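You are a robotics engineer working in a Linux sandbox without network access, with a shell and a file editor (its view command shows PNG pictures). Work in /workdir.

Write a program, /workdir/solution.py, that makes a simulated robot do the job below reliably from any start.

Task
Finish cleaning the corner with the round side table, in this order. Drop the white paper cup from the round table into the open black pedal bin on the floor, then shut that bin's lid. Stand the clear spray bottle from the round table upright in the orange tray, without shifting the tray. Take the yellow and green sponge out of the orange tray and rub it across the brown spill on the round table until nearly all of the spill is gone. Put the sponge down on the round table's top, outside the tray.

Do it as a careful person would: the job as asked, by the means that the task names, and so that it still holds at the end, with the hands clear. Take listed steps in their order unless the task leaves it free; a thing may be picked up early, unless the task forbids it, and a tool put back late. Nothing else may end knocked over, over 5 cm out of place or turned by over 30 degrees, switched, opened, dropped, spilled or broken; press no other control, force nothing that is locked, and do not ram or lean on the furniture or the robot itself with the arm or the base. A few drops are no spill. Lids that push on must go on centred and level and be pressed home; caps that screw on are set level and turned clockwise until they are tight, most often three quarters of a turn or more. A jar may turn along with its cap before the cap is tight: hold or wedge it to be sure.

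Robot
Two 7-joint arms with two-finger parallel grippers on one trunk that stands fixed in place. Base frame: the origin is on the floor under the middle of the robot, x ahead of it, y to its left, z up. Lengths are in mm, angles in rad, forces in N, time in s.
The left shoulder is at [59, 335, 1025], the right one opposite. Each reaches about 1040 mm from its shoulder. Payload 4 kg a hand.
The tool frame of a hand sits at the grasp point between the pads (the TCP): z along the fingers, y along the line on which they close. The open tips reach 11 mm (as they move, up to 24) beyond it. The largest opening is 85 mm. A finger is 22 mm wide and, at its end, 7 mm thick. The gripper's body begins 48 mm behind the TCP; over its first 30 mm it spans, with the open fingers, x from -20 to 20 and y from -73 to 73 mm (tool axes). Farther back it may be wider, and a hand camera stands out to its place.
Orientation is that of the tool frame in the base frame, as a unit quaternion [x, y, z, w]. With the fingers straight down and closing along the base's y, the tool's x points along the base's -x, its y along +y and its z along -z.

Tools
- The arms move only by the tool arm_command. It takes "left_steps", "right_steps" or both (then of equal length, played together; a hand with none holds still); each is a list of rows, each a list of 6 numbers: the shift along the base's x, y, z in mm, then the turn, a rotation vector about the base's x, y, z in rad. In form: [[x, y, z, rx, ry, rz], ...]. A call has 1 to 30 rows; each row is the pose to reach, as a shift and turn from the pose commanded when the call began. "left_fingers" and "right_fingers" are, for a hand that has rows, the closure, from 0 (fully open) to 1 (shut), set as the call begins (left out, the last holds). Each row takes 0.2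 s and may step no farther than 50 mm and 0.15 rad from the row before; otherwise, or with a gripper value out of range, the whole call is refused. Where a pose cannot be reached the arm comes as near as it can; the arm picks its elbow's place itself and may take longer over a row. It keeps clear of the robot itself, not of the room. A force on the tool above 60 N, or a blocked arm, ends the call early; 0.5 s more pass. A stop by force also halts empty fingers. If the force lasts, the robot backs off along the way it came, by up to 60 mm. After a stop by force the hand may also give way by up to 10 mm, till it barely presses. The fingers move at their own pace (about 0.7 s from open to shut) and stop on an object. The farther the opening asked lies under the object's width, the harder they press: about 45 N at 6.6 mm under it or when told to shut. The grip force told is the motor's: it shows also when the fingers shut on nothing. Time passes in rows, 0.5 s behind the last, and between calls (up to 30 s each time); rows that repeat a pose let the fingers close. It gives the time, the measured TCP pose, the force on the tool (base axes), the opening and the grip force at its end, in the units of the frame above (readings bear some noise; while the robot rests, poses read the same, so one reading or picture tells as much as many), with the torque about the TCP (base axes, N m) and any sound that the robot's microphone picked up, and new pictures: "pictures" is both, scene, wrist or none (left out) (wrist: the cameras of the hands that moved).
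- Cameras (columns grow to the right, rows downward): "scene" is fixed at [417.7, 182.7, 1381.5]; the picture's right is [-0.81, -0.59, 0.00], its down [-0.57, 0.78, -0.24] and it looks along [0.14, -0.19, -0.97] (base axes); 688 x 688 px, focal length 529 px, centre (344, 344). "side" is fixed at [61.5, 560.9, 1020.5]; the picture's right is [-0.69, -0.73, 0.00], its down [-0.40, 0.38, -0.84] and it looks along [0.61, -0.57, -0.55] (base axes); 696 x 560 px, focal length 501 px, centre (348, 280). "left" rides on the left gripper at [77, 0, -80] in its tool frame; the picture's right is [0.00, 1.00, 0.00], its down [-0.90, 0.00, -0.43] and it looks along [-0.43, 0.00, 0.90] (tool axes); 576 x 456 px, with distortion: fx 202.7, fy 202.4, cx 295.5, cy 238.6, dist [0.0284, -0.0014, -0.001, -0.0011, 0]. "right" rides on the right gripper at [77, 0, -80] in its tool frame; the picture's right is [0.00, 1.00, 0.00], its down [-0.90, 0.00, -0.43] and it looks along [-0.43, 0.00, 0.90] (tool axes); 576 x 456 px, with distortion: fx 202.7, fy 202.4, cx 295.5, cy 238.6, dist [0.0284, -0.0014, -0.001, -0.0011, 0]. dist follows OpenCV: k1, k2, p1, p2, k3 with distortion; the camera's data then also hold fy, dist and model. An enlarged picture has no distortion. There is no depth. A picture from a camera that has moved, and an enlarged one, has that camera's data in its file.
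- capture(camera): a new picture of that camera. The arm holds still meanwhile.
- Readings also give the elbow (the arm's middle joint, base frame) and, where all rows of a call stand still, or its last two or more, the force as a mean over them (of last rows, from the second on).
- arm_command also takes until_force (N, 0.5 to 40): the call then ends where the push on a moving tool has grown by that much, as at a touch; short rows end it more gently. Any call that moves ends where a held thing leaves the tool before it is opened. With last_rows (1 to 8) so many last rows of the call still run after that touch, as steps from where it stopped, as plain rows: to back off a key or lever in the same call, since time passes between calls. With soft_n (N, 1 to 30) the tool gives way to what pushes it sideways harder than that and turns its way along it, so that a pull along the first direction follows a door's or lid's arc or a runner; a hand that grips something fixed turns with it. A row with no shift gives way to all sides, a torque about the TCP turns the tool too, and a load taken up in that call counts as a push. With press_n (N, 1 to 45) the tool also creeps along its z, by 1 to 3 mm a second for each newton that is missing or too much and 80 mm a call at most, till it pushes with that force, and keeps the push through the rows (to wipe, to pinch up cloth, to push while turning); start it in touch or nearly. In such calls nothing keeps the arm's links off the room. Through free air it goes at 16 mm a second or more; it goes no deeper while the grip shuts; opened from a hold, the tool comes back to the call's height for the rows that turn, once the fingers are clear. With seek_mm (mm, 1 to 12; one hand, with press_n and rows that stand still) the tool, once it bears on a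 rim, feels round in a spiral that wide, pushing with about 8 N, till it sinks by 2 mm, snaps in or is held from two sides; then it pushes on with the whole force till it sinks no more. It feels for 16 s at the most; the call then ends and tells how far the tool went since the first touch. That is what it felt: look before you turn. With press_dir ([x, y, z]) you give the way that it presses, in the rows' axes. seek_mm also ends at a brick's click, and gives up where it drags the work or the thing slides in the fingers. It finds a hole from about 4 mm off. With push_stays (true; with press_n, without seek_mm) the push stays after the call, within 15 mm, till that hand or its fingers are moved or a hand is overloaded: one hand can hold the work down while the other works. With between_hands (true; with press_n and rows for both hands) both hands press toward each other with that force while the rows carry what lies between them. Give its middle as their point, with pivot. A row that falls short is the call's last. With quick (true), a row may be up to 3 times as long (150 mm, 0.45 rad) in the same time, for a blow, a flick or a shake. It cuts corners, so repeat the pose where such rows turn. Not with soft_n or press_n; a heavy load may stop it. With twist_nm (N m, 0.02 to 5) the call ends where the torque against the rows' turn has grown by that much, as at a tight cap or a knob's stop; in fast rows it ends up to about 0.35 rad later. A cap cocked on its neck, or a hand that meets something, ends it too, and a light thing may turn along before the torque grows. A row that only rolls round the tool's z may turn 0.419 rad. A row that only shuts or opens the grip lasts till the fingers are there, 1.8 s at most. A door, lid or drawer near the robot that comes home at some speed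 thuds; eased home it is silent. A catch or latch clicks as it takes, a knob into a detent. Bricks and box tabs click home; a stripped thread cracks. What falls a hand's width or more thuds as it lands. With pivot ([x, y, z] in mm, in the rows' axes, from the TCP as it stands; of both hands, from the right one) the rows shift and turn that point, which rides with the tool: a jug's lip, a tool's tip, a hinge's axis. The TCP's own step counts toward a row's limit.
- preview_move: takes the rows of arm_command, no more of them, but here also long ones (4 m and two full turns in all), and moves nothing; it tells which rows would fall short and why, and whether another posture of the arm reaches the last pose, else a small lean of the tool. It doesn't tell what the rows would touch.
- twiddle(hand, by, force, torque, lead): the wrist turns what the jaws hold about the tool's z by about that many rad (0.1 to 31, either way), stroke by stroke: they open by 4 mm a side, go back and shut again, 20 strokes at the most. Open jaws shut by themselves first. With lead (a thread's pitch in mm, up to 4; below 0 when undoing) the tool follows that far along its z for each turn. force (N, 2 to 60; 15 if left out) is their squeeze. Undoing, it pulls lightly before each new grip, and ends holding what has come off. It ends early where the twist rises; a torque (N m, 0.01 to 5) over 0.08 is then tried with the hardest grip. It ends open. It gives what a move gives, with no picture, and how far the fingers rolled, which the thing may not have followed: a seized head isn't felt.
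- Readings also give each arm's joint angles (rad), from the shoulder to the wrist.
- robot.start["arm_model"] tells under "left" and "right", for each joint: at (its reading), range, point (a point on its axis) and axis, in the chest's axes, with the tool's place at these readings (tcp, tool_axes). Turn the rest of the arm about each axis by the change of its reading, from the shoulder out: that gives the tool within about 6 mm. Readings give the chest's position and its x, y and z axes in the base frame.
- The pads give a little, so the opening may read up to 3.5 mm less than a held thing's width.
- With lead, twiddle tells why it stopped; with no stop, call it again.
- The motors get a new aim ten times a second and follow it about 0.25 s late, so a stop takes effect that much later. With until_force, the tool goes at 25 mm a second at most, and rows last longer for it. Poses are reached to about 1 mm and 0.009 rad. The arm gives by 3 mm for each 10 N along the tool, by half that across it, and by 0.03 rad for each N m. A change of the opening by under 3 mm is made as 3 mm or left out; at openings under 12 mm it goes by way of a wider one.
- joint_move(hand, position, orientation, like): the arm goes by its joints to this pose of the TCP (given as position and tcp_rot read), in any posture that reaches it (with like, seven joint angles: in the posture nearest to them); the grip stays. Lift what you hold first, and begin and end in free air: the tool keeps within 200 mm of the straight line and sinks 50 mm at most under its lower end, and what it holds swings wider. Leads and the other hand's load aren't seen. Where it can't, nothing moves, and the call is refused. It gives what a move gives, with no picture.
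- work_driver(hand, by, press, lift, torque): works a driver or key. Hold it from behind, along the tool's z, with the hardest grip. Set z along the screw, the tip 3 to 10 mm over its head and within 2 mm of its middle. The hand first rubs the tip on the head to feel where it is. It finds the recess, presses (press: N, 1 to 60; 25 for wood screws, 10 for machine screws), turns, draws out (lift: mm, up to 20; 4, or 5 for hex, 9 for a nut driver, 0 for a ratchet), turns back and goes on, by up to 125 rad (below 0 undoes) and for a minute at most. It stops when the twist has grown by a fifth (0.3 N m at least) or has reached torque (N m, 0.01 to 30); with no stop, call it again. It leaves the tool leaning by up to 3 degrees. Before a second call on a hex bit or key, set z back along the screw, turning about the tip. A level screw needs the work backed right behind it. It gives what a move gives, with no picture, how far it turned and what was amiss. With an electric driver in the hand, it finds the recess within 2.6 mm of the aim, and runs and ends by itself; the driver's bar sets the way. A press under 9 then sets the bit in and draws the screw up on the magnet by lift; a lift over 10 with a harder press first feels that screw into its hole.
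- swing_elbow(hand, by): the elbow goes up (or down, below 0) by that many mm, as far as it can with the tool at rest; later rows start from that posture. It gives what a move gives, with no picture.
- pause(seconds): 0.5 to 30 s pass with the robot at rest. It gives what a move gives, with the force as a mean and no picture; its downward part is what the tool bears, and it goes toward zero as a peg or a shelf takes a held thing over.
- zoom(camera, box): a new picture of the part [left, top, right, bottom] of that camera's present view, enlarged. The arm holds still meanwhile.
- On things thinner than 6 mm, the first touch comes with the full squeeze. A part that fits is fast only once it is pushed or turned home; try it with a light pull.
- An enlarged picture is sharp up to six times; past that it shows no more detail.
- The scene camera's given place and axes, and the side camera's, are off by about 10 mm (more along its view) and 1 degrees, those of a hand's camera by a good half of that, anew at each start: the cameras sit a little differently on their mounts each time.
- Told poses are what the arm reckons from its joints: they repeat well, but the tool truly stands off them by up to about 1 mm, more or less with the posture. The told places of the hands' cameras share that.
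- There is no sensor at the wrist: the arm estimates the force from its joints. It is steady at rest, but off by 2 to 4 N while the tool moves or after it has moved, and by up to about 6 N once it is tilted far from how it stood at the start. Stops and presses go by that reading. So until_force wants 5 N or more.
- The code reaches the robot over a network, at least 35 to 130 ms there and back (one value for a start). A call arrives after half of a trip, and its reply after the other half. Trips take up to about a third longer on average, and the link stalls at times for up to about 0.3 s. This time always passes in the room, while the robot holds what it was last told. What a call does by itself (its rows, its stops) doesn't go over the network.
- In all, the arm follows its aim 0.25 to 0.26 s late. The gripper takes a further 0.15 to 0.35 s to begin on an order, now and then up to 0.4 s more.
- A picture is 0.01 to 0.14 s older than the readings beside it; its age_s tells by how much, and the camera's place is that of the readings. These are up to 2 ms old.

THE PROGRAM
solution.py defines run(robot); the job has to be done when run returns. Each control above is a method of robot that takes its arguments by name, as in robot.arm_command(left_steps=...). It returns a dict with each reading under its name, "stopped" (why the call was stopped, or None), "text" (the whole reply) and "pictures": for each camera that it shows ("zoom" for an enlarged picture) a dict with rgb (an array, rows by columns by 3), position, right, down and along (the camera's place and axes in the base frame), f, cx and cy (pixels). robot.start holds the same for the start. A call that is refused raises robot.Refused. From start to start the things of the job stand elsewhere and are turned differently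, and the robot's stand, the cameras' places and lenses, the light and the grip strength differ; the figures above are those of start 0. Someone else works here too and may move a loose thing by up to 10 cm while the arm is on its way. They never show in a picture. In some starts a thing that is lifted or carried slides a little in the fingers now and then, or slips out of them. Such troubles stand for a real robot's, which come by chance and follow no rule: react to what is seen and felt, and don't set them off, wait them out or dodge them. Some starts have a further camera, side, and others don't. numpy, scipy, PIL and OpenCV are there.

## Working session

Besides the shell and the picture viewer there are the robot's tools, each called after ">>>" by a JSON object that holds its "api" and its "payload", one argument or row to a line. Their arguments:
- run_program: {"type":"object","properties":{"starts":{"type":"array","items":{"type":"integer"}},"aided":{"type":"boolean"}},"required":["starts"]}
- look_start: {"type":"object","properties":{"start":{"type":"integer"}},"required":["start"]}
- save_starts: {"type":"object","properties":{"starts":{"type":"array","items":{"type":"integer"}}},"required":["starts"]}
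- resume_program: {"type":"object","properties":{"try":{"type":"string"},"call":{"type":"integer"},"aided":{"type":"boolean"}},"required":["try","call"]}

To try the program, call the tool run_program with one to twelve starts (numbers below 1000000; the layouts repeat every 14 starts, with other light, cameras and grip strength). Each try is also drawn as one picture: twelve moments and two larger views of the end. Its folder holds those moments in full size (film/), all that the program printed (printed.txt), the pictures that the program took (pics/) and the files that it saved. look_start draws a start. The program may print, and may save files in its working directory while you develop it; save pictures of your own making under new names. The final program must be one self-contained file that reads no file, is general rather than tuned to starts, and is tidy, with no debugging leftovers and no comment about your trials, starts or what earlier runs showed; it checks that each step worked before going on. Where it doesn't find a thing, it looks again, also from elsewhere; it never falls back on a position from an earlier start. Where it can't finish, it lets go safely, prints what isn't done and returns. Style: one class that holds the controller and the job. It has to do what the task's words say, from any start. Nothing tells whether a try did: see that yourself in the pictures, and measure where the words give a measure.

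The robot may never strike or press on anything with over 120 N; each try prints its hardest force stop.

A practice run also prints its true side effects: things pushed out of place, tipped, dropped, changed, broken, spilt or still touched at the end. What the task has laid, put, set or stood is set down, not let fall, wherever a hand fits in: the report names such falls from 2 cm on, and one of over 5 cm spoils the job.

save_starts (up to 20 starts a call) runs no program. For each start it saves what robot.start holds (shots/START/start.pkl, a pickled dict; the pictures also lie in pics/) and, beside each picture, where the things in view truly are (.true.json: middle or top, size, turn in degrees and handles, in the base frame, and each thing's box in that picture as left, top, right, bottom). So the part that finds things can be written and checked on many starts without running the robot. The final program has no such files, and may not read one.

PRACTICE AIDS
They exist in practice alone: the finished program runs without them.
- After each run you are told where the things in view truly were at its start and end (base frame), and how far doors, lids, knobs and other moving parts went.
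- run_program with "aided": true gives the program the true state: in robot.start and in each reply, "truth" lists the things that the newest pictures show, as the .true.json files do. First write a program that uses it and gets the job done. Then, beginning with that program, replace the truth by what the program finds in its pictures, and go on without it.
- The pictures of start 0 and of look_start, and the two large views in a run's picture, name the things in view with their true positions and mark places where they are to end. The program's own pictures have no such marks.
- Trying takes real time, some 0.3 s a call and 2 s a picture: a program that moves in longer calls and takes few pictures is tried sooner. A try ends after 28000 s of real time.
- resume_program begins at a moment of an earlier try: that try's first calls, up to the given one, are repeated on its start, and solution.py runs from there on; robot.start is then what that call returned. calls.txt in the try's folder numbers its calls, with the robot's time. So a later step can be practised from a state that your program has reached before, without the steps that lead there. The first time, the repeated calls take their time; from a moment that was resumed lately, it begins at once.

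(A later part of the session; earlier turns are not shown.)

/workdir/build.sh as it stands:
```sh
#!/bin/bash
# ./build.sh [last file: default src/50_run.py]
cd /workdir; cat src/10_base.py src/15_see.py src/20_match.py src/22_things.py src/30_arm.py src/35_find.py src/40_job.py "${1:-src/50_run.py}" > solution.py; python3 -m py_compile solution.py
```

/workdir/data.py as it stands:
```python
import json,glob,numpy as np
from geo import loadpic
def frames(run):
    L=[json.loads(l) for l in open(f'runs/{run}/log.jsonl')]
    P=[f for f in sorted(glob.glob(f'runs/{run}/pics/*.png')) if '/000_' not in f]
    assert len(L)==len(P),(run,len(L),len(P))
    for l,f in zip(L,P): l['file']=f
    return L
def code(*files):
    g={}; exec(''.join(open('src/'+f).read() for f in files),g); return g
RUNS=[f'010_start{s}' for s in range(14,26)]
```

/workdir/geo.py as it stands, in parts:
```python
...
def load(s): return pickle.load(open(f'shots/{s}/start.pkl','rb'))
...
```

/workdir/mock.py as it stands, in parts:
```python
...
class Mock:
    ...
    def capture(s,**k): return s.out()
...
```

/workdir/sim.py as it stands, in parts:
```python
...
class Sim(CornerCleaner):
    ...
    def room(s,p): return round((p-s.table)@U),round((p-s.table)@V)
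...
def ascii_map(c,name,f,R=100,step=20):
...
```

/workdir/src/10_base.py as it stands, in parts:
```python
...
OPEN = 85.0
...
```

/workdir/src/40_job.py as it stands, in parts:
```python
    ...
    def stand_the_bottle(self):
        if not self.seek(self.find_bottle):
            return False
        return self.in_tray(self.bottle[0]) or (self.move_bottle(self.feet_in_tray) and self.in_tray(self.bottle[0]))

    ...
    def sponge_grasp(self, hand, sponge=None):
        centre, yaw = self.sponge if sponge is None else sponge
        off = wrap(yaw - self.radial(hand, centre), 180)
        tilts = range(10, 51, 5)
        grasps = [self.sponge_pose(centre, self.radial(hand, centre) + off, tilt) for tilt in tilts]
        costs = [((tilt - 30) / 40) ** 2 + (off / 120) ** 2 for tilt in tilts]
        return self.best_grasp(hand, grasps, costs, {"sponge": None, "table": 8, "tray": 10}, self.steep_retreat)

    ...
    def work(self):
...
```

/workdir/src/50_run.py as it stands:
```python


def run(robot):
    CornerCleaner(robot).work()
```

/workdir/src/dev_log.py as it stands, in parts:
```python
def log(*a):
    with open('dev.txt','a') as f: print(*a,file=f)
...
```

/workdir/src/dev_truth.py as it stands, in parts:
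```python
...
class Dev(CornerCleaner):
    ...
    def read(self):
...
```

```bash
cd /workdir; cat > t18.py <<'E'
from sim import *
for st in (4,7,6):
    c=Sim(st); c.cup=None; c.bin=(c.bin[0],48.,0.)
    c.stand_the_bottle(); print(st,'bottle',c.room(c.bottle[0]),'sponge',c.room(c.sponge[0]))
    b=c.bottle
    def f(h,bot):
        c.bottle=bot; r=c.sponge_grasp(h)[0]; c.bottle=b; return r
    ascii_map(c,'sponge',lambda:f('left',b),100,15)
    ascii_map(c,'sponge',lambda:f('left',None),100,15)
E
python3 t18.py | grep -v '^ *-\?[0-9]*[ .]*$'
```

```text
4 bottle (-21, 115) sponge (-161, 95)
  -76                    .   .   .   .   .   X   X            
  -91            .   .   .   .   X   X   X   X   X   X        
 -106            .   .   X   X   X   X   X 0.7 0.9   X   .    
 -121        .   .   .   X   X   X 0.7 0.4 0.4   X   .   .    
 -136        .   .   .   X 0.7 0.4 0.3 0.1 0.2   X   .   .   .
 -151    .   .   .   . 0.7 0.2 0.2 0.1 0.1 0.1   X   .   .   .
 -166    .   .   .   .   .   .   . 0.0 0.0 0.1   X   .   .   .
  -76                    .   .   .   .   .   X   X            
  -91            .   .   .   .   X   X   X   X   X   X        
 -106            .   .   X   X   X   X   X 0.7 0.9   X   .    
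 -121        .   .   .   X   X   X 0.7 0.4 0.4   X   .   .    
 -136        .   .   .   X 0.7 0.4 0.3 0.1 0.2   X   .   .   .
 -151    .   .   .   . 0.7 0.2 0.2 0.1 0.1 0.1   X   .   .   .
 -166    .   .   .   .   .   .   . 0.0 0.0 0.1   X   .   .   .
7 bottle (-21, 115) sponge (-161, 95)
  -76                    .   .   .   .   . 0.2 0.6            
  -91            .   .   .   . 0.2 0.2 0.2 0.1 0.3   X        
 -106            .   .   X 0.2 0.1 0.1 0.1 0.1 0.3   X   .    
 -121        .   .   .   X 0.1 0.1 0.0 0.0 0.0   X   .   .    
 -136        .   .   .   X 0.0 0.0 0.0 0.0 0.0   X   .   .   .
 -151    .   .   .   . 0.4 0.0 0.0 0.0 0.0 0.0   X   .   .   .
 -166    .   .   .   .   .   .   . 0.0 0.0 0.1   X   .   .   .
  -76                    .   .   .   .   . 0.2 0.6            
  -91            .   .   .   . 0.2 0.2 0.2 0.1 0.3   X        
 -106            .   .   X 0.2 0.1 0.1 0.1 0.1 0.3   X   .    
 -121        .   .   .   X 0.1 0.1 0.0 0.0 0.0   X   .   .    
 -136        .   .   .   X 0.0 0.0 0.0 0.0 0.0   X   .   .   .
 -151    .   .   .   . 0.4 0.0 0.0 0.0 0.0 0.0   X   .   .   .
 -166    .   .   .   .   .   .   . 0.0 0.0 0.1   X   .   .   .
6 bottle (-21, 115) sponge (-161, 95)
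  -76                    .   .   .   .   . 0.1 0.0            
  -91            .   .   .   . 0.2 0.1 0.1 0.0 0.1   X        
 -106            .   .   X 0.1 0.1 0.0 0.0 0.0 0.3   X   .    
 -121        .   .   .   X 0.0 0.0 0.0 0.0 0.0   X   .   .    
 -136        .   .   .   X 0.0 0.0 0.0 0.0 0.0   X   .   .   .
 -151    .   .   .   . 0.4 0.0 0.0 0.0 0.0 0.0   X   .   .   .
 -166    .   .   .   .   .   .   . 0.0 0.0 0.1   X   .   .   .
  -76                    .   .   .   .   . 0.0 0.0            
  -91            .   .   .   . 0.0 0.0 0.0 0.0 0.1   X        
 -106            .   .   X 0.0 0.0 0.0 0.0 0.0 0.3   X   .    
 -121        .   .   .   X 0.0 0.0 0.0 0.0 0.0   X   .   .    
 -136        .   .   .   X 0.0 0.0 0.0 0.0 0.0   X   .   .   .
 -151    .   .   .   . 0.4 0.0 0.0 0.0 0.0 0.0   X   .   .   .
 -166    .   .   .   .   .   .   . 0.0 0.0 0.1   X   .   .   .
```

```bash
cd /workdir; ./build.sh src/dev_log.py; cp solution.py old/sol_016.py; python3 -m pyflakes solution.py 2>&1 | head; python3 -c "
from scipy.spatial import KDTree
import numpy as np
print(KDTree(np.zeros((0,3))).query(np.zeros((2,3)),distance_upper_bound=1))"
```

```text
python3.13: No module named pyflakes
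(array([inf, inf]), array([0, 0]))
```

>>> {"api": "run_program", "payload": {
  "starts": [114,112,113,115,116,117,118,119,120,121,122,128]
}}

```text
start 114: the program ran to its end; ended at 254 s after 149 calls; force stops 0; side effects: none; picture: runs/016_start114/film.png
truly, at the start (base frame, mm): used paper cup middle [772.0, -243.0, 556.0], turned -127.0 degrees; inner pail middle [571.0, 260.0, 173.0], turned -42.0 degrees; floor bin lid middle [688.0, 390.0, 427.0], turned to 98.0 degrees (shut 0.0, open 98.0); spray bottle middle [707.0, -297.0, 593.0], turned -45.0 degrees; orange tray top [835.0, 0.0, 524.0], turned -57.0 degrees; sponge middle [802.0, 50.0, 540.0]; round side table top [710.0, -185.0, 521.0], turned -45.0 degrees; plastic tray middle [835.0, 0.0, 543.0], turned -57.0 degrees
truly, at the end (base frame, mm): used paper cup middle [534.0, 279.0, 79.0], turned 61.0 degrees; inner pail middle [571.0, 260.0, 173.0], turned -42.0 degrees; floor bin lid middle [584.0, 275.0, 331.0], turned to -0.0 degrees (shut 0.0, open 98.0); spray bottle middle [833.0, -86.0, 596.0], turned -26.0 degrees; orange tray top [835.0, 0.0, 524.0], turned -57.0 degrees; sponge middle [707.0, -174.0, 537.0]; round side table top [710.0, -185.0, 521.0], turned -45.0 degrees
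truly, parts that move: floor bin lid turns from 0 (shut) to 98 (open) degrees: 98 at the start, -0 to 98 on the way, -0 at the end; clear spray bottle trigger turns from 0 (shut) to 20 (open) degrees: -0 at the start, -0 to -0 on the way, -0 at the end; floor bin pail handle turns from 0 (shut) to 180 (open) degrees: -0 at the start, -0 to -0 on the way, -0 at the end; floor bin pedal turns from 0 (shut) to 10 (open) degrees: -0 at the start, -0 to -0 on the way, -0 at the end
The corner is clean.

start 112: the program ran to its end; ended at 249 s after 158 calls; force stops 0; side effects: none; picture: runs/016_start112/film.png
truly, at the start (base frame, mm): used paper cup middle [580.0, -124.0, 556.0], turned -56.0 degrees; inner pail middle [536.0, 225.0, 173.0], turned -42.0 degrees; floor bin lid middle [653.0, 355.0, 427.0], turned to 98.0 degrees (shut 0.0, open 98.0); spray bottle middle [672.0, -332.0, 593.0], turned -45.0 degrees; orange tray top [800.0, -36.0, 524.0], turned -57.0 degrees; sponge middle [767.0, 14.0, 540.0]; round side table top [675.0, -220.0, 521.0], turned -45.0 degrees; clear spray bottle trigger middle [653.0, -313.0, 672.0], turned to -0.0 degrees (shut 0.0, open 20.0); spray head middle [666.0, -326.0, 618.0], turned -45.0 degrees
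truly, at the end (base frame, mm): used paper cup middle [511.0, 263.0, 80.0], turned 11.0 degrees; inner pail middle [536.0, 225.0, 173.0], turned -42.0 degrees; floor bin lid middle [549.0, 240.0, 331.0], turned to -0.0 degrees (shut 0.0, open 98.0); spray bottle middle [798.0, -123.0, 596.0], turned -20.0 degrees; orange tray top [800.0, -36.0, 524.0], turned -57.0 degrees; sponge middle [664.0, -221.0, 537.0]; round side table top [675.0, -220.0, 521.0], turned -45.0 degrees
truly, parts that move: floor bin lid turns from 0 (shut) to 98 (open) degrees: 98 at the start, -0 to 98 on the way, -0 at the end; clear spray bottle trigger turns from 0 (shut) to 20 (open) degrees: -0 at the start, -0 to -0 on the way, -0 at the end; floor bin pail handle turns from 0 (shut) to 180 (open) degrees: -0 at the start, -0 to -0 on the way, -0 at the end; floor bin pedal turns from 0 (shut) to 10 (open) degrees: -0 at the start, -0 to -0 on the way, -0 at the end
The corner is clean.

start 113: the program ran to its end; ended at 245 s after 154 calls; force stops 0; side effects: none; picture: runs/016_start113/film.png
truly, at the start (base frame, mm): used paper cup middle [586.0, -142.0, 556.0], turned -16.0 degrees; inner pail middle [536.0, 225.0, 173.0], turned -42.0 degrees; floor bin lid middle [653.0, 355.0, 427.0], turned to 98.0 degrees (shut 0.0, open 98.0); spray bottle middle [672.0, -332.0, 593.0], turned -45.0 degrees; orange tray top [800.0, -36.0, 524.0], turned -57.0 degrees; sponge middle [767.0, 14.0, 540.0]; round side table top [675.0, -221.0, 521.0], turned -45.0 degrees; clear spray bottle trigger middle [653.0, -314.0, 672.0], turned to -0.0 degrees (shut 0.0, open 20.0); spray head middle [666.0, -326.0, 618.0], turned -45.0 degrees; plastic tray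 middle [800.0, -36.0, 543.0], turned -57.0 degrees; round side table middle [812.0, -168.0, 261.0], turned -45.0 degrees
truly, at the end (base frame, mm): used paper cup middle [576.0, 245.0, 79.0], turned -43.0 degrees; inner pail middle [536.0, 225.0, 173.0], turned -42.0 degrees; floor bin lid middle [549.0, 240.0, 331.0], turned to -0.0 degrees (shut 0.0, open 98.0); spray bottle middle [798.0, -121.0, 596.0], turned -20.0 degrees; orange tray top [800.0, -36.0, 524.0], turned -57.0 degrees; sponge middle [674.0, -212.0, 537.0]; round side table top [675.0, -221.0, 521.0], turned -45.0 degrees
truly, parts that move: floor bin lid turns from 0 (shut) to 98 (open) degrees: 98 at the start, -0 to 98 on the way, -0 at the end; clear spray bottle trigger turns from 0 (shut) to 20 (open) degrees: -0 at the start, -0 to -0 on the way, -0 at the end; floor bin pail handle turns from 0 (shut) to 180 (open) degrees: -0 at the start, -0 to -0 on the way, -0 at the end; floor bin pedal turns from 0 (shut) to 10 (open) degrees: -0 at the start, -0 to -0 on the way, -0 at the end
The corner is clean.

start 115: the program ran to its end; ended at 239 s after 148 calls; force stops 0; side effects: none; picture: runs/016_start115/film.png
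truly, at the start (base frame, mm): used paper cup middle [625.0, -78.0, 556.0], turned -8.0 degrees; inner pail middle [571.0, 260.0, 173.0], turned -42.0 degrees; floor bin lid middle [688.0, 390.0, 427.0], turned to 98.0 degrees (shut 0.0, open 98.0); spray bottle middle [707.0, -297.0, 593.0], turned -45.0 degrees; orange tray top [835.0, 0.0, 524.0], turned -57.0 degrees; sponge middle [802.0, 50.0, 540.0]; round side table top [710.0, -185.0, 521.0], turned -45.0 degrees; clear spray bottle trigger middle [689.0, -278.0, 672.0], turned to -0.0 degrees (shut 0.0, open 20.0); spray head middle [701.0, -291.0, 618.0], turned -45.0 degrees
truly, at the end (base frame, mm): used paper cup middle [589.0, 299.0, 79.0], turned -4.0 degrees; inner pail middle [571.0, 260.0, 173.0], turned -42.0 degrees; floor bin lid middle [585.0, 275.0, 331.0], turned to -0.0 degrees (shut 0.0, open 98.0); spray bottle middle [912.0, -37.0, 596.0], turned -22.0 degrees; orange tray top [835.0, 0.0, 524.0], turned -57.0 degrees; sponge middle [705.0, -180.0, 537.0]; round side table top [710.0, -185.0, 521.0], turned -45.0 degrees
truly, parts that move: floor bin lid turns from 0 (shut) to 98 (open) degrees: 98 at the start, -0 to 98 on the way, -0 at the end; clear spray bottle trigger turns from 0 (shut) to 20 (open) degrees: -0 at the start, -0 to -0 on the way, -0 at the end; floor bin pail handle turns from 0 (shut) to 180 (open) degrees: -0 at the start, -0 to -0 on the way, -0 at the end; floor bin pedal turns from 0 (shut) to 10 (open) degrees: -0 at the start, -0 to -0 on the way, -0 at the end
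The corner is clean.

start 116: the program ran to its end; ended at 228 s after 148 calls; force stops 0; side effects: none; picture: runs/016_start116/film.png
truly, at the start (base frame, mm): used paper cup middle [653.0, -96.0, 556.0], turned -41.0 degrees; inner pail middle [607.0, 225.0, 173.0], turned -42.0 degrees; floor bin lid middle [723.0, 355.0, 427.0], turned to 98.0 degrees (shut 0.0, open 98.0); spray bottle middle [743.0, -332.0, 593.0], turned -45.0 degrees; orange tray top [870.0, -36.0, 524.0], turned -57.0 degrees; sponge middle [838.0, 15.0, 540.0]; round side table top [745.0, -220.0, 521.0], turned -45.0 degrees; clear spray bottle trigger middle [724.0, -313.0, 672.0], turned to -0.0 degrees (shut 0.0, open 20.0); spray head middle [737.0, -326.0, 618.0], turned -45.0 degrees
truly, at the end (base frame, mm): used paper cup middle [624.0, 264.0, 79.0], turned -29.0 degrees; inner pail middle [607.0, 225.0, 173.0], turned -42.0 degrees; floor bin lid middle [620.0, 240.0, 331.0], turned to -0.0 degrees (shut 0.0, open 98.0); spray bottle middle [870.0, -120.0, 596.0], turned -29.0 degrees; orange tray top [871.0, -36.0, 524.0], turned -57.0 degrees; sponge middle [743.0, -209.0, 537.0]; round side table top [745.0, -220.0, 521.0], turned -45.0 degrees
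truly, parts that move: floor bin lid turns from 0 (shut) to 98 (open) degrees: 98 at the start, -0 to 98 on the way, -0 at the end; clear spray bottle trigger turns from 0 (shut) to 20 (open) degrees: -0 at the start, -0 to -0 on the way, -0 at the end; floor bin pail handle turns from 0 (shut) to 180 (open) degrees: -0 at the start, -0 to -0 on the way, -0 at the end; floor bin pedal turns from 0 (shut) to 10 (open) degrees: -0 at the start, -0 to -0 on the way, -0 at the end
The corner is clean.

start 117: the program ran to its end; ended at 238 s after 148 calls; force stops 0; side effects: none; picture: runs/016_start117/film.png
truly, at the start (base frame, mm): used paper cup middle [547.0, -155.0, 556.0], turned -146.0 degrees; inner pail middle [501.0, 190.0, 173.0], turned -42.0 degrees; floor bin lid middle [617.0, 319.0, 427.0], turned to 98.0 degrees (shut 0.0, open 98.0); spray bottle middle [636.0, -368.0, 593.0], turned -45.0 degrees; orange tray top [764.0, -71.0, 524.0], turned -57.0 degrees; sponge middle [732.0, -21.0, 540.0]; round side table top [639.0, -256.0, 521.0], turned -45.0 degrees; clear spray bottle trigger middle [618.0, -349.0, 672.0], turned to -0.0 degrees (shut 0.0, open 20.0); spray head middle [630.0, -362.0, 618.0], turned -45.0 degrees; round side table middle [777.0, -203.0, 261.0], turned -45.0 degrees; plastic tray middle [764.0, -71.0, 543.0], turned -57.0 degrees
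truly, at the end (base frame, mm): used paper cup middle [529.0, 220.0, 79.0], turned -56.0 degrees; inner pail middle [501.0, 189.0, 173.0], turned -42.0 degrees; floor bin lid middle [514.0, 204.0, 331.0], turned to -0.0 degrees (shut 0.0, open 98.0); spray bottle middle [844.0, -106.0, 596.0], turned -20.0 degrees; orange tray top [764.0, -71.0, 524.0], turned -57.0 degrees; sponge middle [637.0, -247.0, 537.0]; round side table top [639.0, -256.0, 521.0], turned -45.0 degrees
truly, parts that move: floor bin lid turns from 0 (shut) to 98 (open) degrees: 98 at the start, -0 to 98 on the way, -0 at the end; clear spray bottle trigger turns from 0 (shut) to 20 (open) degrees: -0 at the start, -0 to -0 on the way, -0 at the end; floor bin pail handle turns from 0 (shut) to 180 (open) degrees: -0 at the start, -0 to -0 on the way, -0 at the end; floor bin pedal turns from 0 (shut) to 10 (open) degrees: -0 at the start, -0 to -0 on the way, -0 at the end
The corner is clean.

start 118: the program ran to its end; ended at 248 s after 149 calls; force stops 0; side effects: none; picture: runs/016_start118/film.png
truly, at the start (base frame, mm): used paper cup middle [559.0, -95.0, 556.0], turned 17.0 degrees; inner pail middle [501.0, 260.0, 173.0], turned -42.0 degrees; floor bin lid middle [617.0, 390.0, 427.0], turned to 98.0 degrees (shut 0.0, open 98.0); spray bottle middle [637.0, -297.0, 593.0], turned -45.0 degrees; orange tray top [764.0, 0.0, 524.0], turned -57.0 degrees; sponge middle [732.0, 50.0, 540.0]; round side table top [639.0, -185.0, 521.0], turned -45.0 degrees; clear spray bottle trigger middle [618.0, -278.0, 672.0], turned to -0.0 degrees (shut 0.0, open 20.0); spray head middle [630.0, -291.0, 618.0], turned -45.0 degrees; plastic tray middle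 [764.0, 0.0, 543.0], turned -57.0 degrees; round side table middle [777.0, -132.0, 261.0], turned -45.0 degrees
truly, at the end (base frame, mm): used paper cup middle [538.0, 281.0, 79.0], turned 94.0 degrees; inner pail middle [501.0, 260.0, 173.0], turned -42.0 degrees; floor bin lid middle [514.0, 275.0, 331.0], turned to -0.0 degrees (shut 0.0, open 98.0); spray bottle middle [844.0, -32.0, 596.0], turned -23.0 degrees; orange tray top [764.0, 0.0, 524.0], turned -57.0 degrees; sponge middle [635.0, -176.0, 537.0]; round side table top [639.0, -185.0, 521.0], turned -45.0 degrees
truly, parts that move: floor bin lid turns from 0 (shut) to 98 (open) degrees: 98 at the start, -0 to 98 on the way, -0 at the end; clear spray bottle trigger turns from 0 (shut) to 20 (open) degrees: -0 at the start, -0 to -0 on the way, -0 at the end; floor bin pail handle turns from 0 (shut) to 180 (open) degrees: -0 at the start, -0 to -0 on the way, -0 at the end; floor bin pedal turns from 0 (shut) to 10 (open) degrees: -0 at the start, -0 to -0 on the way, -0 at the end
The corner is clean.

start 119: the program ran to its end; ended at 239 s after 149 calls; force stops 0; side effects: none; picture: runs/016_start119/film.png
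truly, at the start (base frame, mm): used paper cup middle [589.0, -193.0, 556.0], turned 142.0 degrees; inner pail middle [536.0, 154.0, 173.0], turned -42.0 degrees; floor bin lid middle [653.0, 284.0, 427.0], turned to 98.0 degrees (shut 0.0, open 98.0); spray bottle middle [672.0, -403.0, 593.0], turned -45.0 degrees; orange tray top [800.0, -106.0, 524.0], turned -57.0 degrees; sponge middle [767.0, -56.0, 540.0]; round side table top [675.0, -291.0, 521.0], turned -45.0 degrees; clear spray bottle trigger middle [653.0, -384.0, 672.0], turned to -0.0 degrees (shut 0.0, open 20.0); spray head middle [666.0, -397.0, 618.0], turned -45.0 degrees; plastic tray middle [800.0, -106.0, 543.0], turned -57.0 degrees; round side table middle [813.0, -238.0, 261.0], turned -45.0 degrees
truly, at the end (base frame, mm): used paper cup middle [569.0, 181.0, 79.0], turned 147.0 degrees; inner pail middle [536.0, 154.0, 173.0], turned -42.0 degrees; floor bin lid middle [549.0, 169.0, 331.0], turned to -0.0 degrees (shut 0.0, open 98.0); spray bottle middle [889.0, -137.0, 596.0], turned -21.0 degrees; orange tray top [800.0, -106.0, 524.0], turned -57.0 degrees; sponge middle [672.0, -284.0, 537.0]; round side table top [675.0, -291.0, 521.0], turned -45.0 degrees
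truly, parts that move: floor bin lid turns from 0 (shut) to 98 (open) degrees: 98 at the start, -0 to 98 on the way, -0 at the end; clear spray bottle trigger turns from 0 (shut) to 20 (open) degrees: -0 at the start, -0 to -0 on the way, -0 at the end; floor bin pail handle turns from 0 (shut) to 180 (open) degrees: -0 at the start, -0 to -0 on the way, -0 at the end; floor bin pedal turns from 0 (shut) to 10 (open) degrees: -0 at the start, -0 to -0 on the way, -0 at the end
The corner is clean.

start 120: the program ran to its end; ended at 239 s after 148 calls; force stops 0; side effects: none; picture: runs/016_start120/film.png
truly, at the start (base frame, mm): used paper cup middle [619.0, -91.0, 556.0], turned -32.0 degrees; inner pail middle [571.0, 260.0, 173.0], turned -42.0 degrees; floor bin lid middle [688.0, 390.0, 427.0], turned to 98.0 degrees (shut 0.0, open 98.0); spray bottle middle [707.0, -297.0, 593.0], turned -45.0 degrees; orange tray top [835.0, -1.0, 524.0], turned -57.0 degrees; sponge middle [802.0, 50.0, 540.0]; round side table top [710.0, -185.0, 521.0], turned -45.0 degrees; clear spray bottle trigger middle [688.0, -278.0, 672.0], turned to -0.0 degrees (shut 0.0, open 20.0); spray head middle [701.0, -291.0, 618.0], turned -45.0 degrees; plastic tray middle [835.0, -1.0, 543.0], turned -57.0 degrees
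truly, at the end (base frame, mm): used paper cup middle [612.0, 240.0, 79.0], turned 44.0 degrees; inner pail middle [571.0, 260.0, 173.0], turned -42.0 degrees; floor bin lid middle [585.0, 275.0, 331.0], turned to -0.0 degrees (shut 0.0, open 98.0); spray bottle middle [915.0, -32.0, 596.0], turned -25.0 degrees; orange tray top [835.0, -1.0, 524.0], turned -57.0 degrees; sponge middle [708.0, -177.0, 537.0]; round side table top [710.0, -185.0, 521.0], turned -45.0 degrees
truly, parts that move: floor bin lid turns from 0 (shut) to 98 (open) degrees: 98 at the start, -0 to 98 on the way, -0 at the end; clear spray bottle trigger turns from 0 (shut) to 20 (open) degrees: -0 at the start, -0 to -0 on the way, -0 at the end; floor bin pail handle turns from 0 (shut) to 180 (open) degrees: -0 at the start, -0 to -0 on the way, -0 at the end; floor bin pedal turns from 0 (shut) to 10 (open) degrees: -0 at the start, -0 to -0 on the way, -0 at the end
The corner is clean.

start 121: the program ran to its end; ended at 254 s after 148 calls; force stops 0; side effects: none; picture: runs/016_start121/film.png
truly, at the start (base frame, mm): used paper cup middle [571.0, -165.0, 556.0], turned 141.0 degrees; inner pail middle [536.0, 225.0, 173.0], turned -42.0 degrees; floor bin lid middle [653.0, 355.0, 427.0], turned to 98.0 degrees (shut 0.0, open 98.0); spray bottle middle [672.0, -332.0, 593.0], turned -45.0 degrees; orange tray top [800.0, -36.0, 524.0], turned -57.0 degrees; sponge middle [767.0, 14.0, 540.0]; round side table top [675.0, -220.0, 521.0], turned -45.0 degrees; clear spray bottle trigger middle [653.0, -313.0, 672.0], turned to -0.0 degrees (shut 0.0, open 20.0); spray head middle [666.0, -326.0, 618.0], turned -45.0 degrees; plastic tray middle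 [800.0, -36.0, 543.0], turned -57.0 degrees; round side table middle [813.0, -167.0, 261.0], turned -45.0 degrees
truly, at the end (base frame, mm): used paper cup middle [551.0, 268.0, 80.0], turned 158.0 degrees; inner pail middle [536.0, 225.0, 173.0], turned -42.0 degrees; floor bin lid middle [549.0, 240.0, 331.0], turned to -0.0 degrees (shut 0.0, open 98.0); spray bottle middle [800.0, -123.0, 596.0], turned -29.0 degrees; orange tray top [800.0, -36.0, 524.0], turned -57.0 degrees; sponge middle [674.0, -211.0, 537.0]; round side table top [675.0, -220.0, 521.0], turned -45.0 degrees
truly, parts that move: floor bin lid turns from 0 (shut) to 98 (open) degrees: 98 at the start, -0 to 98 on the way, -0 at the end; clear spray bottle trigger turns from 0 (shut) to 20 (open) degrees: -0 at the start, -0 to -0 on the way, -0 at the end; floor bin pail handle turns from 0 (shut) to 180 (open) degrees: -0 at the start, -0 to -0 on the way, -0 at the end; floor bin pedal turns from 0 (shut) to 10 (open) degrees: -0 at the start, -0 to -0 on the way, -0 at the end
The corner is clean.

start 122: the program ran to its end; ended at 246 s after 149 calls; force stops 0; side effects: none; picture: runs/016_start122/film.png
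truly, at the start (base frame, mm): used paper cup middle [550.0, -114.0, 556.0], turned -143.0 degrees; inner pail middle [501.0, 260.0, 173.0], turned -42.0 degrees; floor bin lid middle [617.0, 390.0, 427.0], turned to 98.0 degrees (shut 0.0, open 98.0); spray bottle middle [637.0, -297.0, 593.0], turned -45.0 degrees; orange tray top [764.0, 0.0, 524.0], turned -57.0 degrees; sponge middle [732.0, 50.0, 540.0]; round side table top [639.0, -185.0, 521.0], turned -45.0 degrees; clear spray bottle trigger middle [618.0, -278.0, 672.0], turned to -0.0 degrees (shut 0.0, open 20.0); spray head middle [630.0, -291.0, 618.0], turned -45.0 degrees; plastic tray middle [764.0, 0.0, 543.0], turned -57.0 degrees; round side table middle [777.0, -132.0, 261.0], turned -45.0 degrees
truly, at the end (base frame, mm): used paper cup middle [527.0, 297.0, 79.0], turned -57.0 degrees; inner pail middle [501.0, 260.0, 173.0], turned -42.0 degrees; floor bin lid middle [514.0, 275.0, 331.0], turned to -0.0 degrees (shut 0.0, open 98.0); spray bottle middle [764.0, -87.0, 596.0], turned -26.0 degrees; orange tray top [764.0, 0.0, 524.0], turned -57.0 degrees; sponge middle [638.0, -179.0, 537.0]; round side table top [639.0, -185.0, 521.0], turned -45.0 degrees
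truly, parts that move: floor bin lid turns from 0 (shut) to 98 (open) degrees: 98 at the start, -0 to 98 on the way, -0 at the end; clear spray bottle trigger turns from 0 (shut) to 20 (open) degrees: -0 at the start, -0 to -0 on the way, -0 at the end; floor bin pail handle turns from 0 (shut) to 180 (open) degrees: -0 at the start, -0 to -0 on the way, -0 at the end; floor bin pedal turns from 0 (shut) to 10 (open) degrees: -0 at the start, -0 to -0 on the way, -0 at the end
The corner is clean.

start 128: the program ran to its end; ended at 260 s after 150 calls; force stops 0; side effects: none; picture: runs/016_start128/film.png
truly, at the start (base frame, mm): used paper cup middle [772.0, -243.0, 556.0], turned -127.0 degrees; inner pail middle [571.0, 260.0, 173.0], turned -42.0 degrees; floor bin lid middle [688.0, 390.0, 427.0], turned to 98.0 degrees (shut 0.0, open 98.0); spray bottle middle [707.0, -297.0, 593.0], turned -45.0 degrees; orange tray top [835.0, 0.0, 524.0], turned -57.0 degrees; sponge middle [802.0, 50.0, 540.0]; round side table top [710.0, -185.0, 521.0], turned -45.0 degrees
truly, at the end (base frame, mm): used paper cup middle [537.0, 286.0, 79.0], turned 24.0 degrees; inner pail middle [571.0, 260.0, 173.0], turned -42.0 degrees; floor bin lid middle [584.0, 275.0, 331.0], turned to -0.0 degrees (shut 0.0, open 98.0); spray bottle middle [836.0, -88.0, 596.0], turned -28.0 degrees; orange tray top [835.0, 0.0, 524.0], turned -57.0 degrees; sponge middle [707.0, -178.0, 537.0]; round side table top [710.0, -185.0, 521.0], turned -45.0 degrees
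truly, parts that move: floor bin lid turns from 0 (shut) to 98 (open) degrees: 98 at the start, -0 to 98 on the way, -0 at the end; clear spray bottle trigger turns from 0 (shut) to 20 (open) degrees: -0 at the start, -0 to -0 on the way, -0 at the end; floor bin pail handle turns from 0 (shut) to 180 (open) degrees: -0 at the start, -0 to -0 on the way, -0 at the end; floor bin pedal turns from 0 (shut) to 10 (open) degrees: -0 at the start, -0 to -0 on the way, -0 at the end
The corner is clean.
```

```bash
cd /workdir; python3 an.py 016; cat > slid.py <<'E'
import glob,re,sys
for d in sorted(glob.glob(f'runs/{sys.argv[1]}_start*')):
    L=open(d+'/dev.txt').read().split('\n'); o=[]
    def z(l): return int(re.search(r'\[\s*(-?\d+)\s+(-?\d+)\s+(-?\d+)\]',l).group(3))
    def w(l): return re.search(r' w ([0-9.]+ [0-9.]+)',l).group(1).replace(' ','/')
    for l in L:
        if not l or l[0] not in 'lr': continue
        who=l.split()[3]
        if 'grip/pick_up/move_b' in who: o.append(f'B{z(l)} {w(l)}')
        if who.startswith('lower/set_bottle'): o.append(f'->{z(l)} {w(l)}')
        if who.startswith('lower/press_lid'): o.append(f'L{z(l)}')
        if 'grip/pick_up/take' in who and float(w(l).split('/')[0])<50: o.append(f'S{l[0]}{z(l)}')
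        if who.startswith(('lower/rub','lower/set_sp')): o.append(f'{z(l)}')
        if 'carry' in who and float(w(l).split('/')[0])>55: o.append('c'+w(l))
    print(d[9:],' '.join(o))
E
python3 slid.py 016
```

```text
start112 MOVED:cup 99; miss:find_cup/None; spill[2442,2442]; spill[24,2442]
start113 miss:find_cup/None; miss:find_tray/right; spill[1837,1837]; spill[0,1837]
start114 miss:find_cup/None; spill[1942,1942]; spill[0,1942]
start115 miss:find_cup/None; spill[1909,1909]; spill[0,1909]
start116 miss:find_cup/None; spill[1892,1892]; spill[0,1892]
start117 miss:find_cup/None; spill[1907,1907]; spill[0,1907]
start118 miss:find_cup/None; spill[1888,1888]; spill[0,1888]
start119 miss:find_cup/None; miss:find_tray/right; spill[1957,1957]; spill[12,1957]
start120 miss:find_cup/None; spill[1948,1948]; spill[0,1948]
start121 slip@64.3(w59.1 0.9); miss:find_cup/None; spill[1922,1922]; spill[0,1922]
start122 miss:find_cup/None; spill[1941,1941]; spill[0,1941]
start128 slip@66.8(w56.7 1.3); miss:find_cup/None; spill[1982,1982]; spill[0,1982]
start112 c58.7/0.6 L371 B605 41.9/13.9 ->609 41.9/14.1 Sl564 562 Sr564 557 558 560 558 558
start113 c58.3/0.9 L371 B606 41.6/19.0 ->609 41.6/19.2 Sl564 561 Sr564 558 557 558 558 557
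start114 c58.8/1.1 c58.8/0.9 L371 B606 42.0/11.5 ->609 40.8/9.9 Sl564 561 Sr564 560 558 559 559
start115 c56.8/1.1 L371 B605 41.2/27.2 ->608 40.8/21.8 Sl564 563 Sr564 562 560 560 561
start116 c59.2/1.2 L371 B605 40.8/9.4 ->608 40.8/9.7 Sl563 562 Sr564 559 559 560 558
start117 c59.1/1.1 L371 B605 41.9/14.7 ->608 41.9/14.4 Sl564 560 Sr564 560 559 559 558
start118 c58.7/1.4 L371 B605 40.9/18.2 ->608 40.9/18.2 Sl564 562 Sr564 559 560 560 559
start119 c58.9/1.3 L371 B604 41.9/23.8 ->607 41.9/23.3 Sl564 563 Sr564 558 560 559 559
start120 c56.0/2.8 L370 B605 40.8/16.8 ->608 40.4/17.4 Sl563 562 Sr564 559 559 559 560
start121 c59.1/1.9 L371 B605 40.8/11.3 ->608 40.8/11.4 Sl563 562 Sr564 560 559 560 558
start122 c58.8/1.8 L371 B605 40.7/13.3 ->608 40.7/12.7 Sl563 562 Sr564 557 559 559 558
start128 c56.7/1.4 c56.7/1.3 L371 B605 40.5/24.6 ->617 40.5/24.3 Sl564 563 Sr564 558 560 559 560
```

View /workdir/v/a.png

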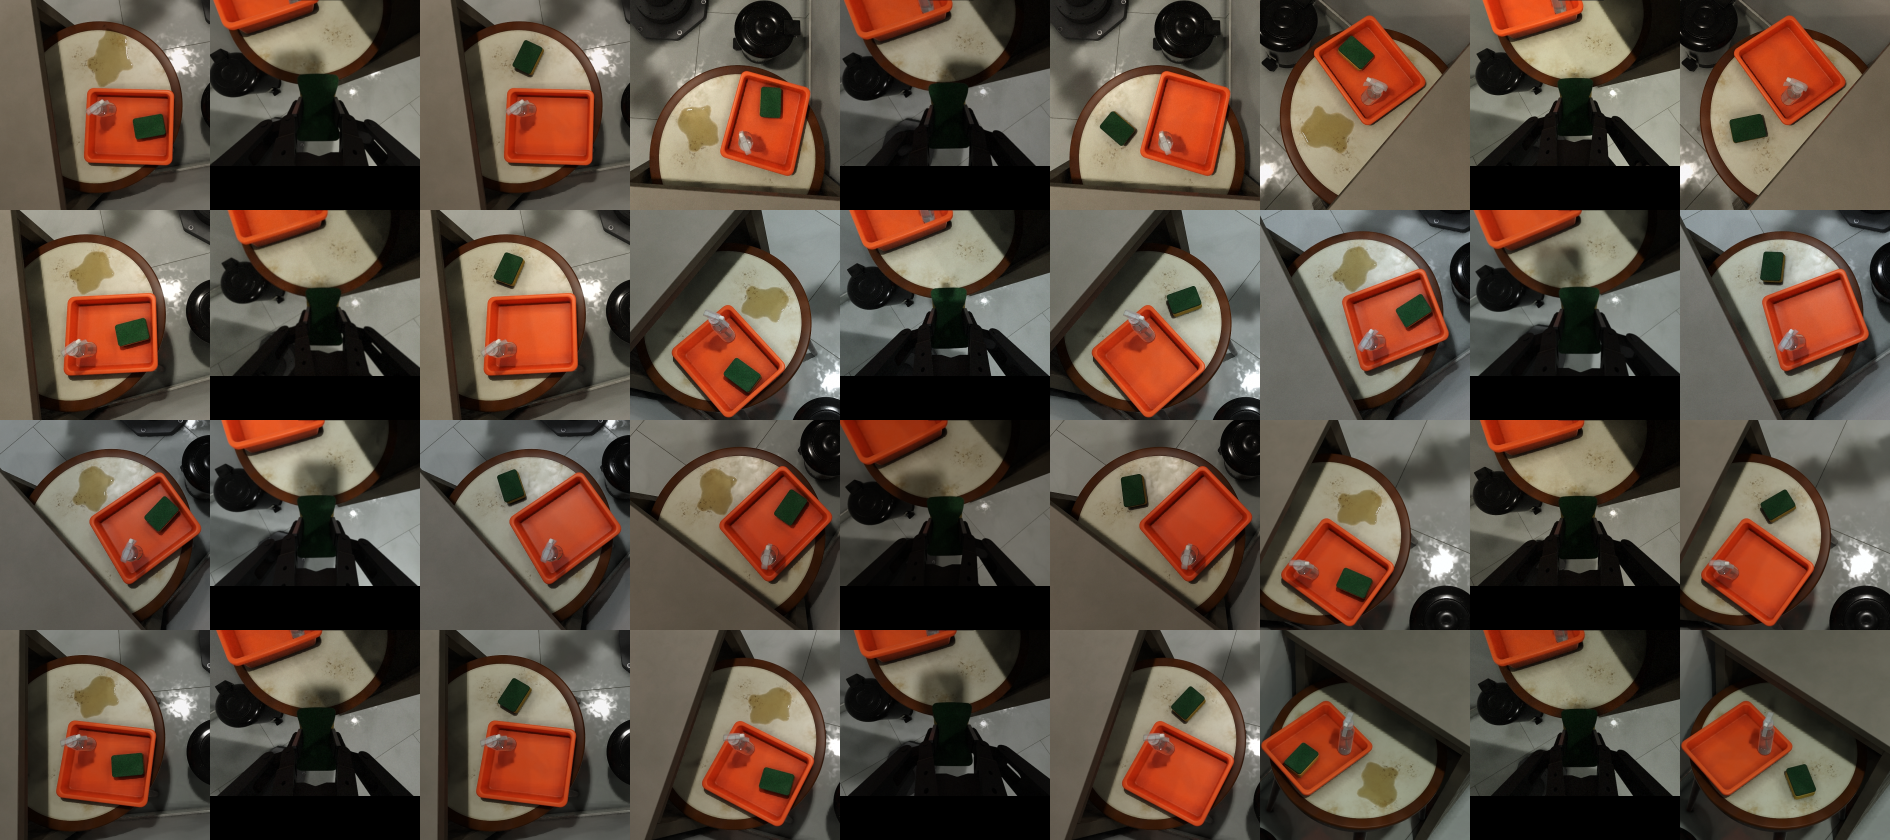

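```bash
cd /workdir; cat > src/dev_slip.py <<'E'

class Slippy(Dev):
    """practice only: lets one held thing slip out once, part of the way through a carry"""
    def __init__(self,robot):
        super().__init__(robot)
        self.rng=np.random.default_rng(int(abs(sum(robot.start['left_position']))*10)+SEED)
        self.victim=self.rng.choice(VICTIMS); self.part=self.rng.uniform(0.1,0.85); self.asked={}
    def grip(self,hand,opening):
        self.asked[hand]=opening; super().grip(hand,opening)
    def command(self,hand,rows,**o):
        import inspect
        who=[f.function for f in inspect.stack(0)[1:10]]
        if self.victim in who and 'carry' in who and self.load[hand] is not None and len(rows)>3:
            part=self.part*(0.3 if self.victim=='bring_over_bin' else 1)
            log('INJECT',self.victim,round(self.part,2)); self.victim=None
            super().command(hand,rows[:max(1,int(part*len(rows)))],**o)
            w=self.asked[hand]
            super().command(hand,[[0.]*6],**{hand+'_fingers':float(1-(72 if w>41 else 50)/OPEN)})
            super().command(hand,[[0.]*6],**{hand+'_fingers':float(1-w/OPEN)})
            self.robot.capture(camera=hand); self.robot.capture(camera='scene')
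            return False
        return super().command(hand,rows,**o)
SEED=0; VICTIMS=['set_bottle_down','set_bottle_down','set_bottle_down','rub','set_sponge_down','bring_over_bin']
def run(robot):
    Slippy(robot).work()
E
cat src/dev_log.py src/dev_slip.py > src/dev_both.py; ./build.sh src/dev_both.py; python3 -c "import solution"
```

```text
(no output)
```

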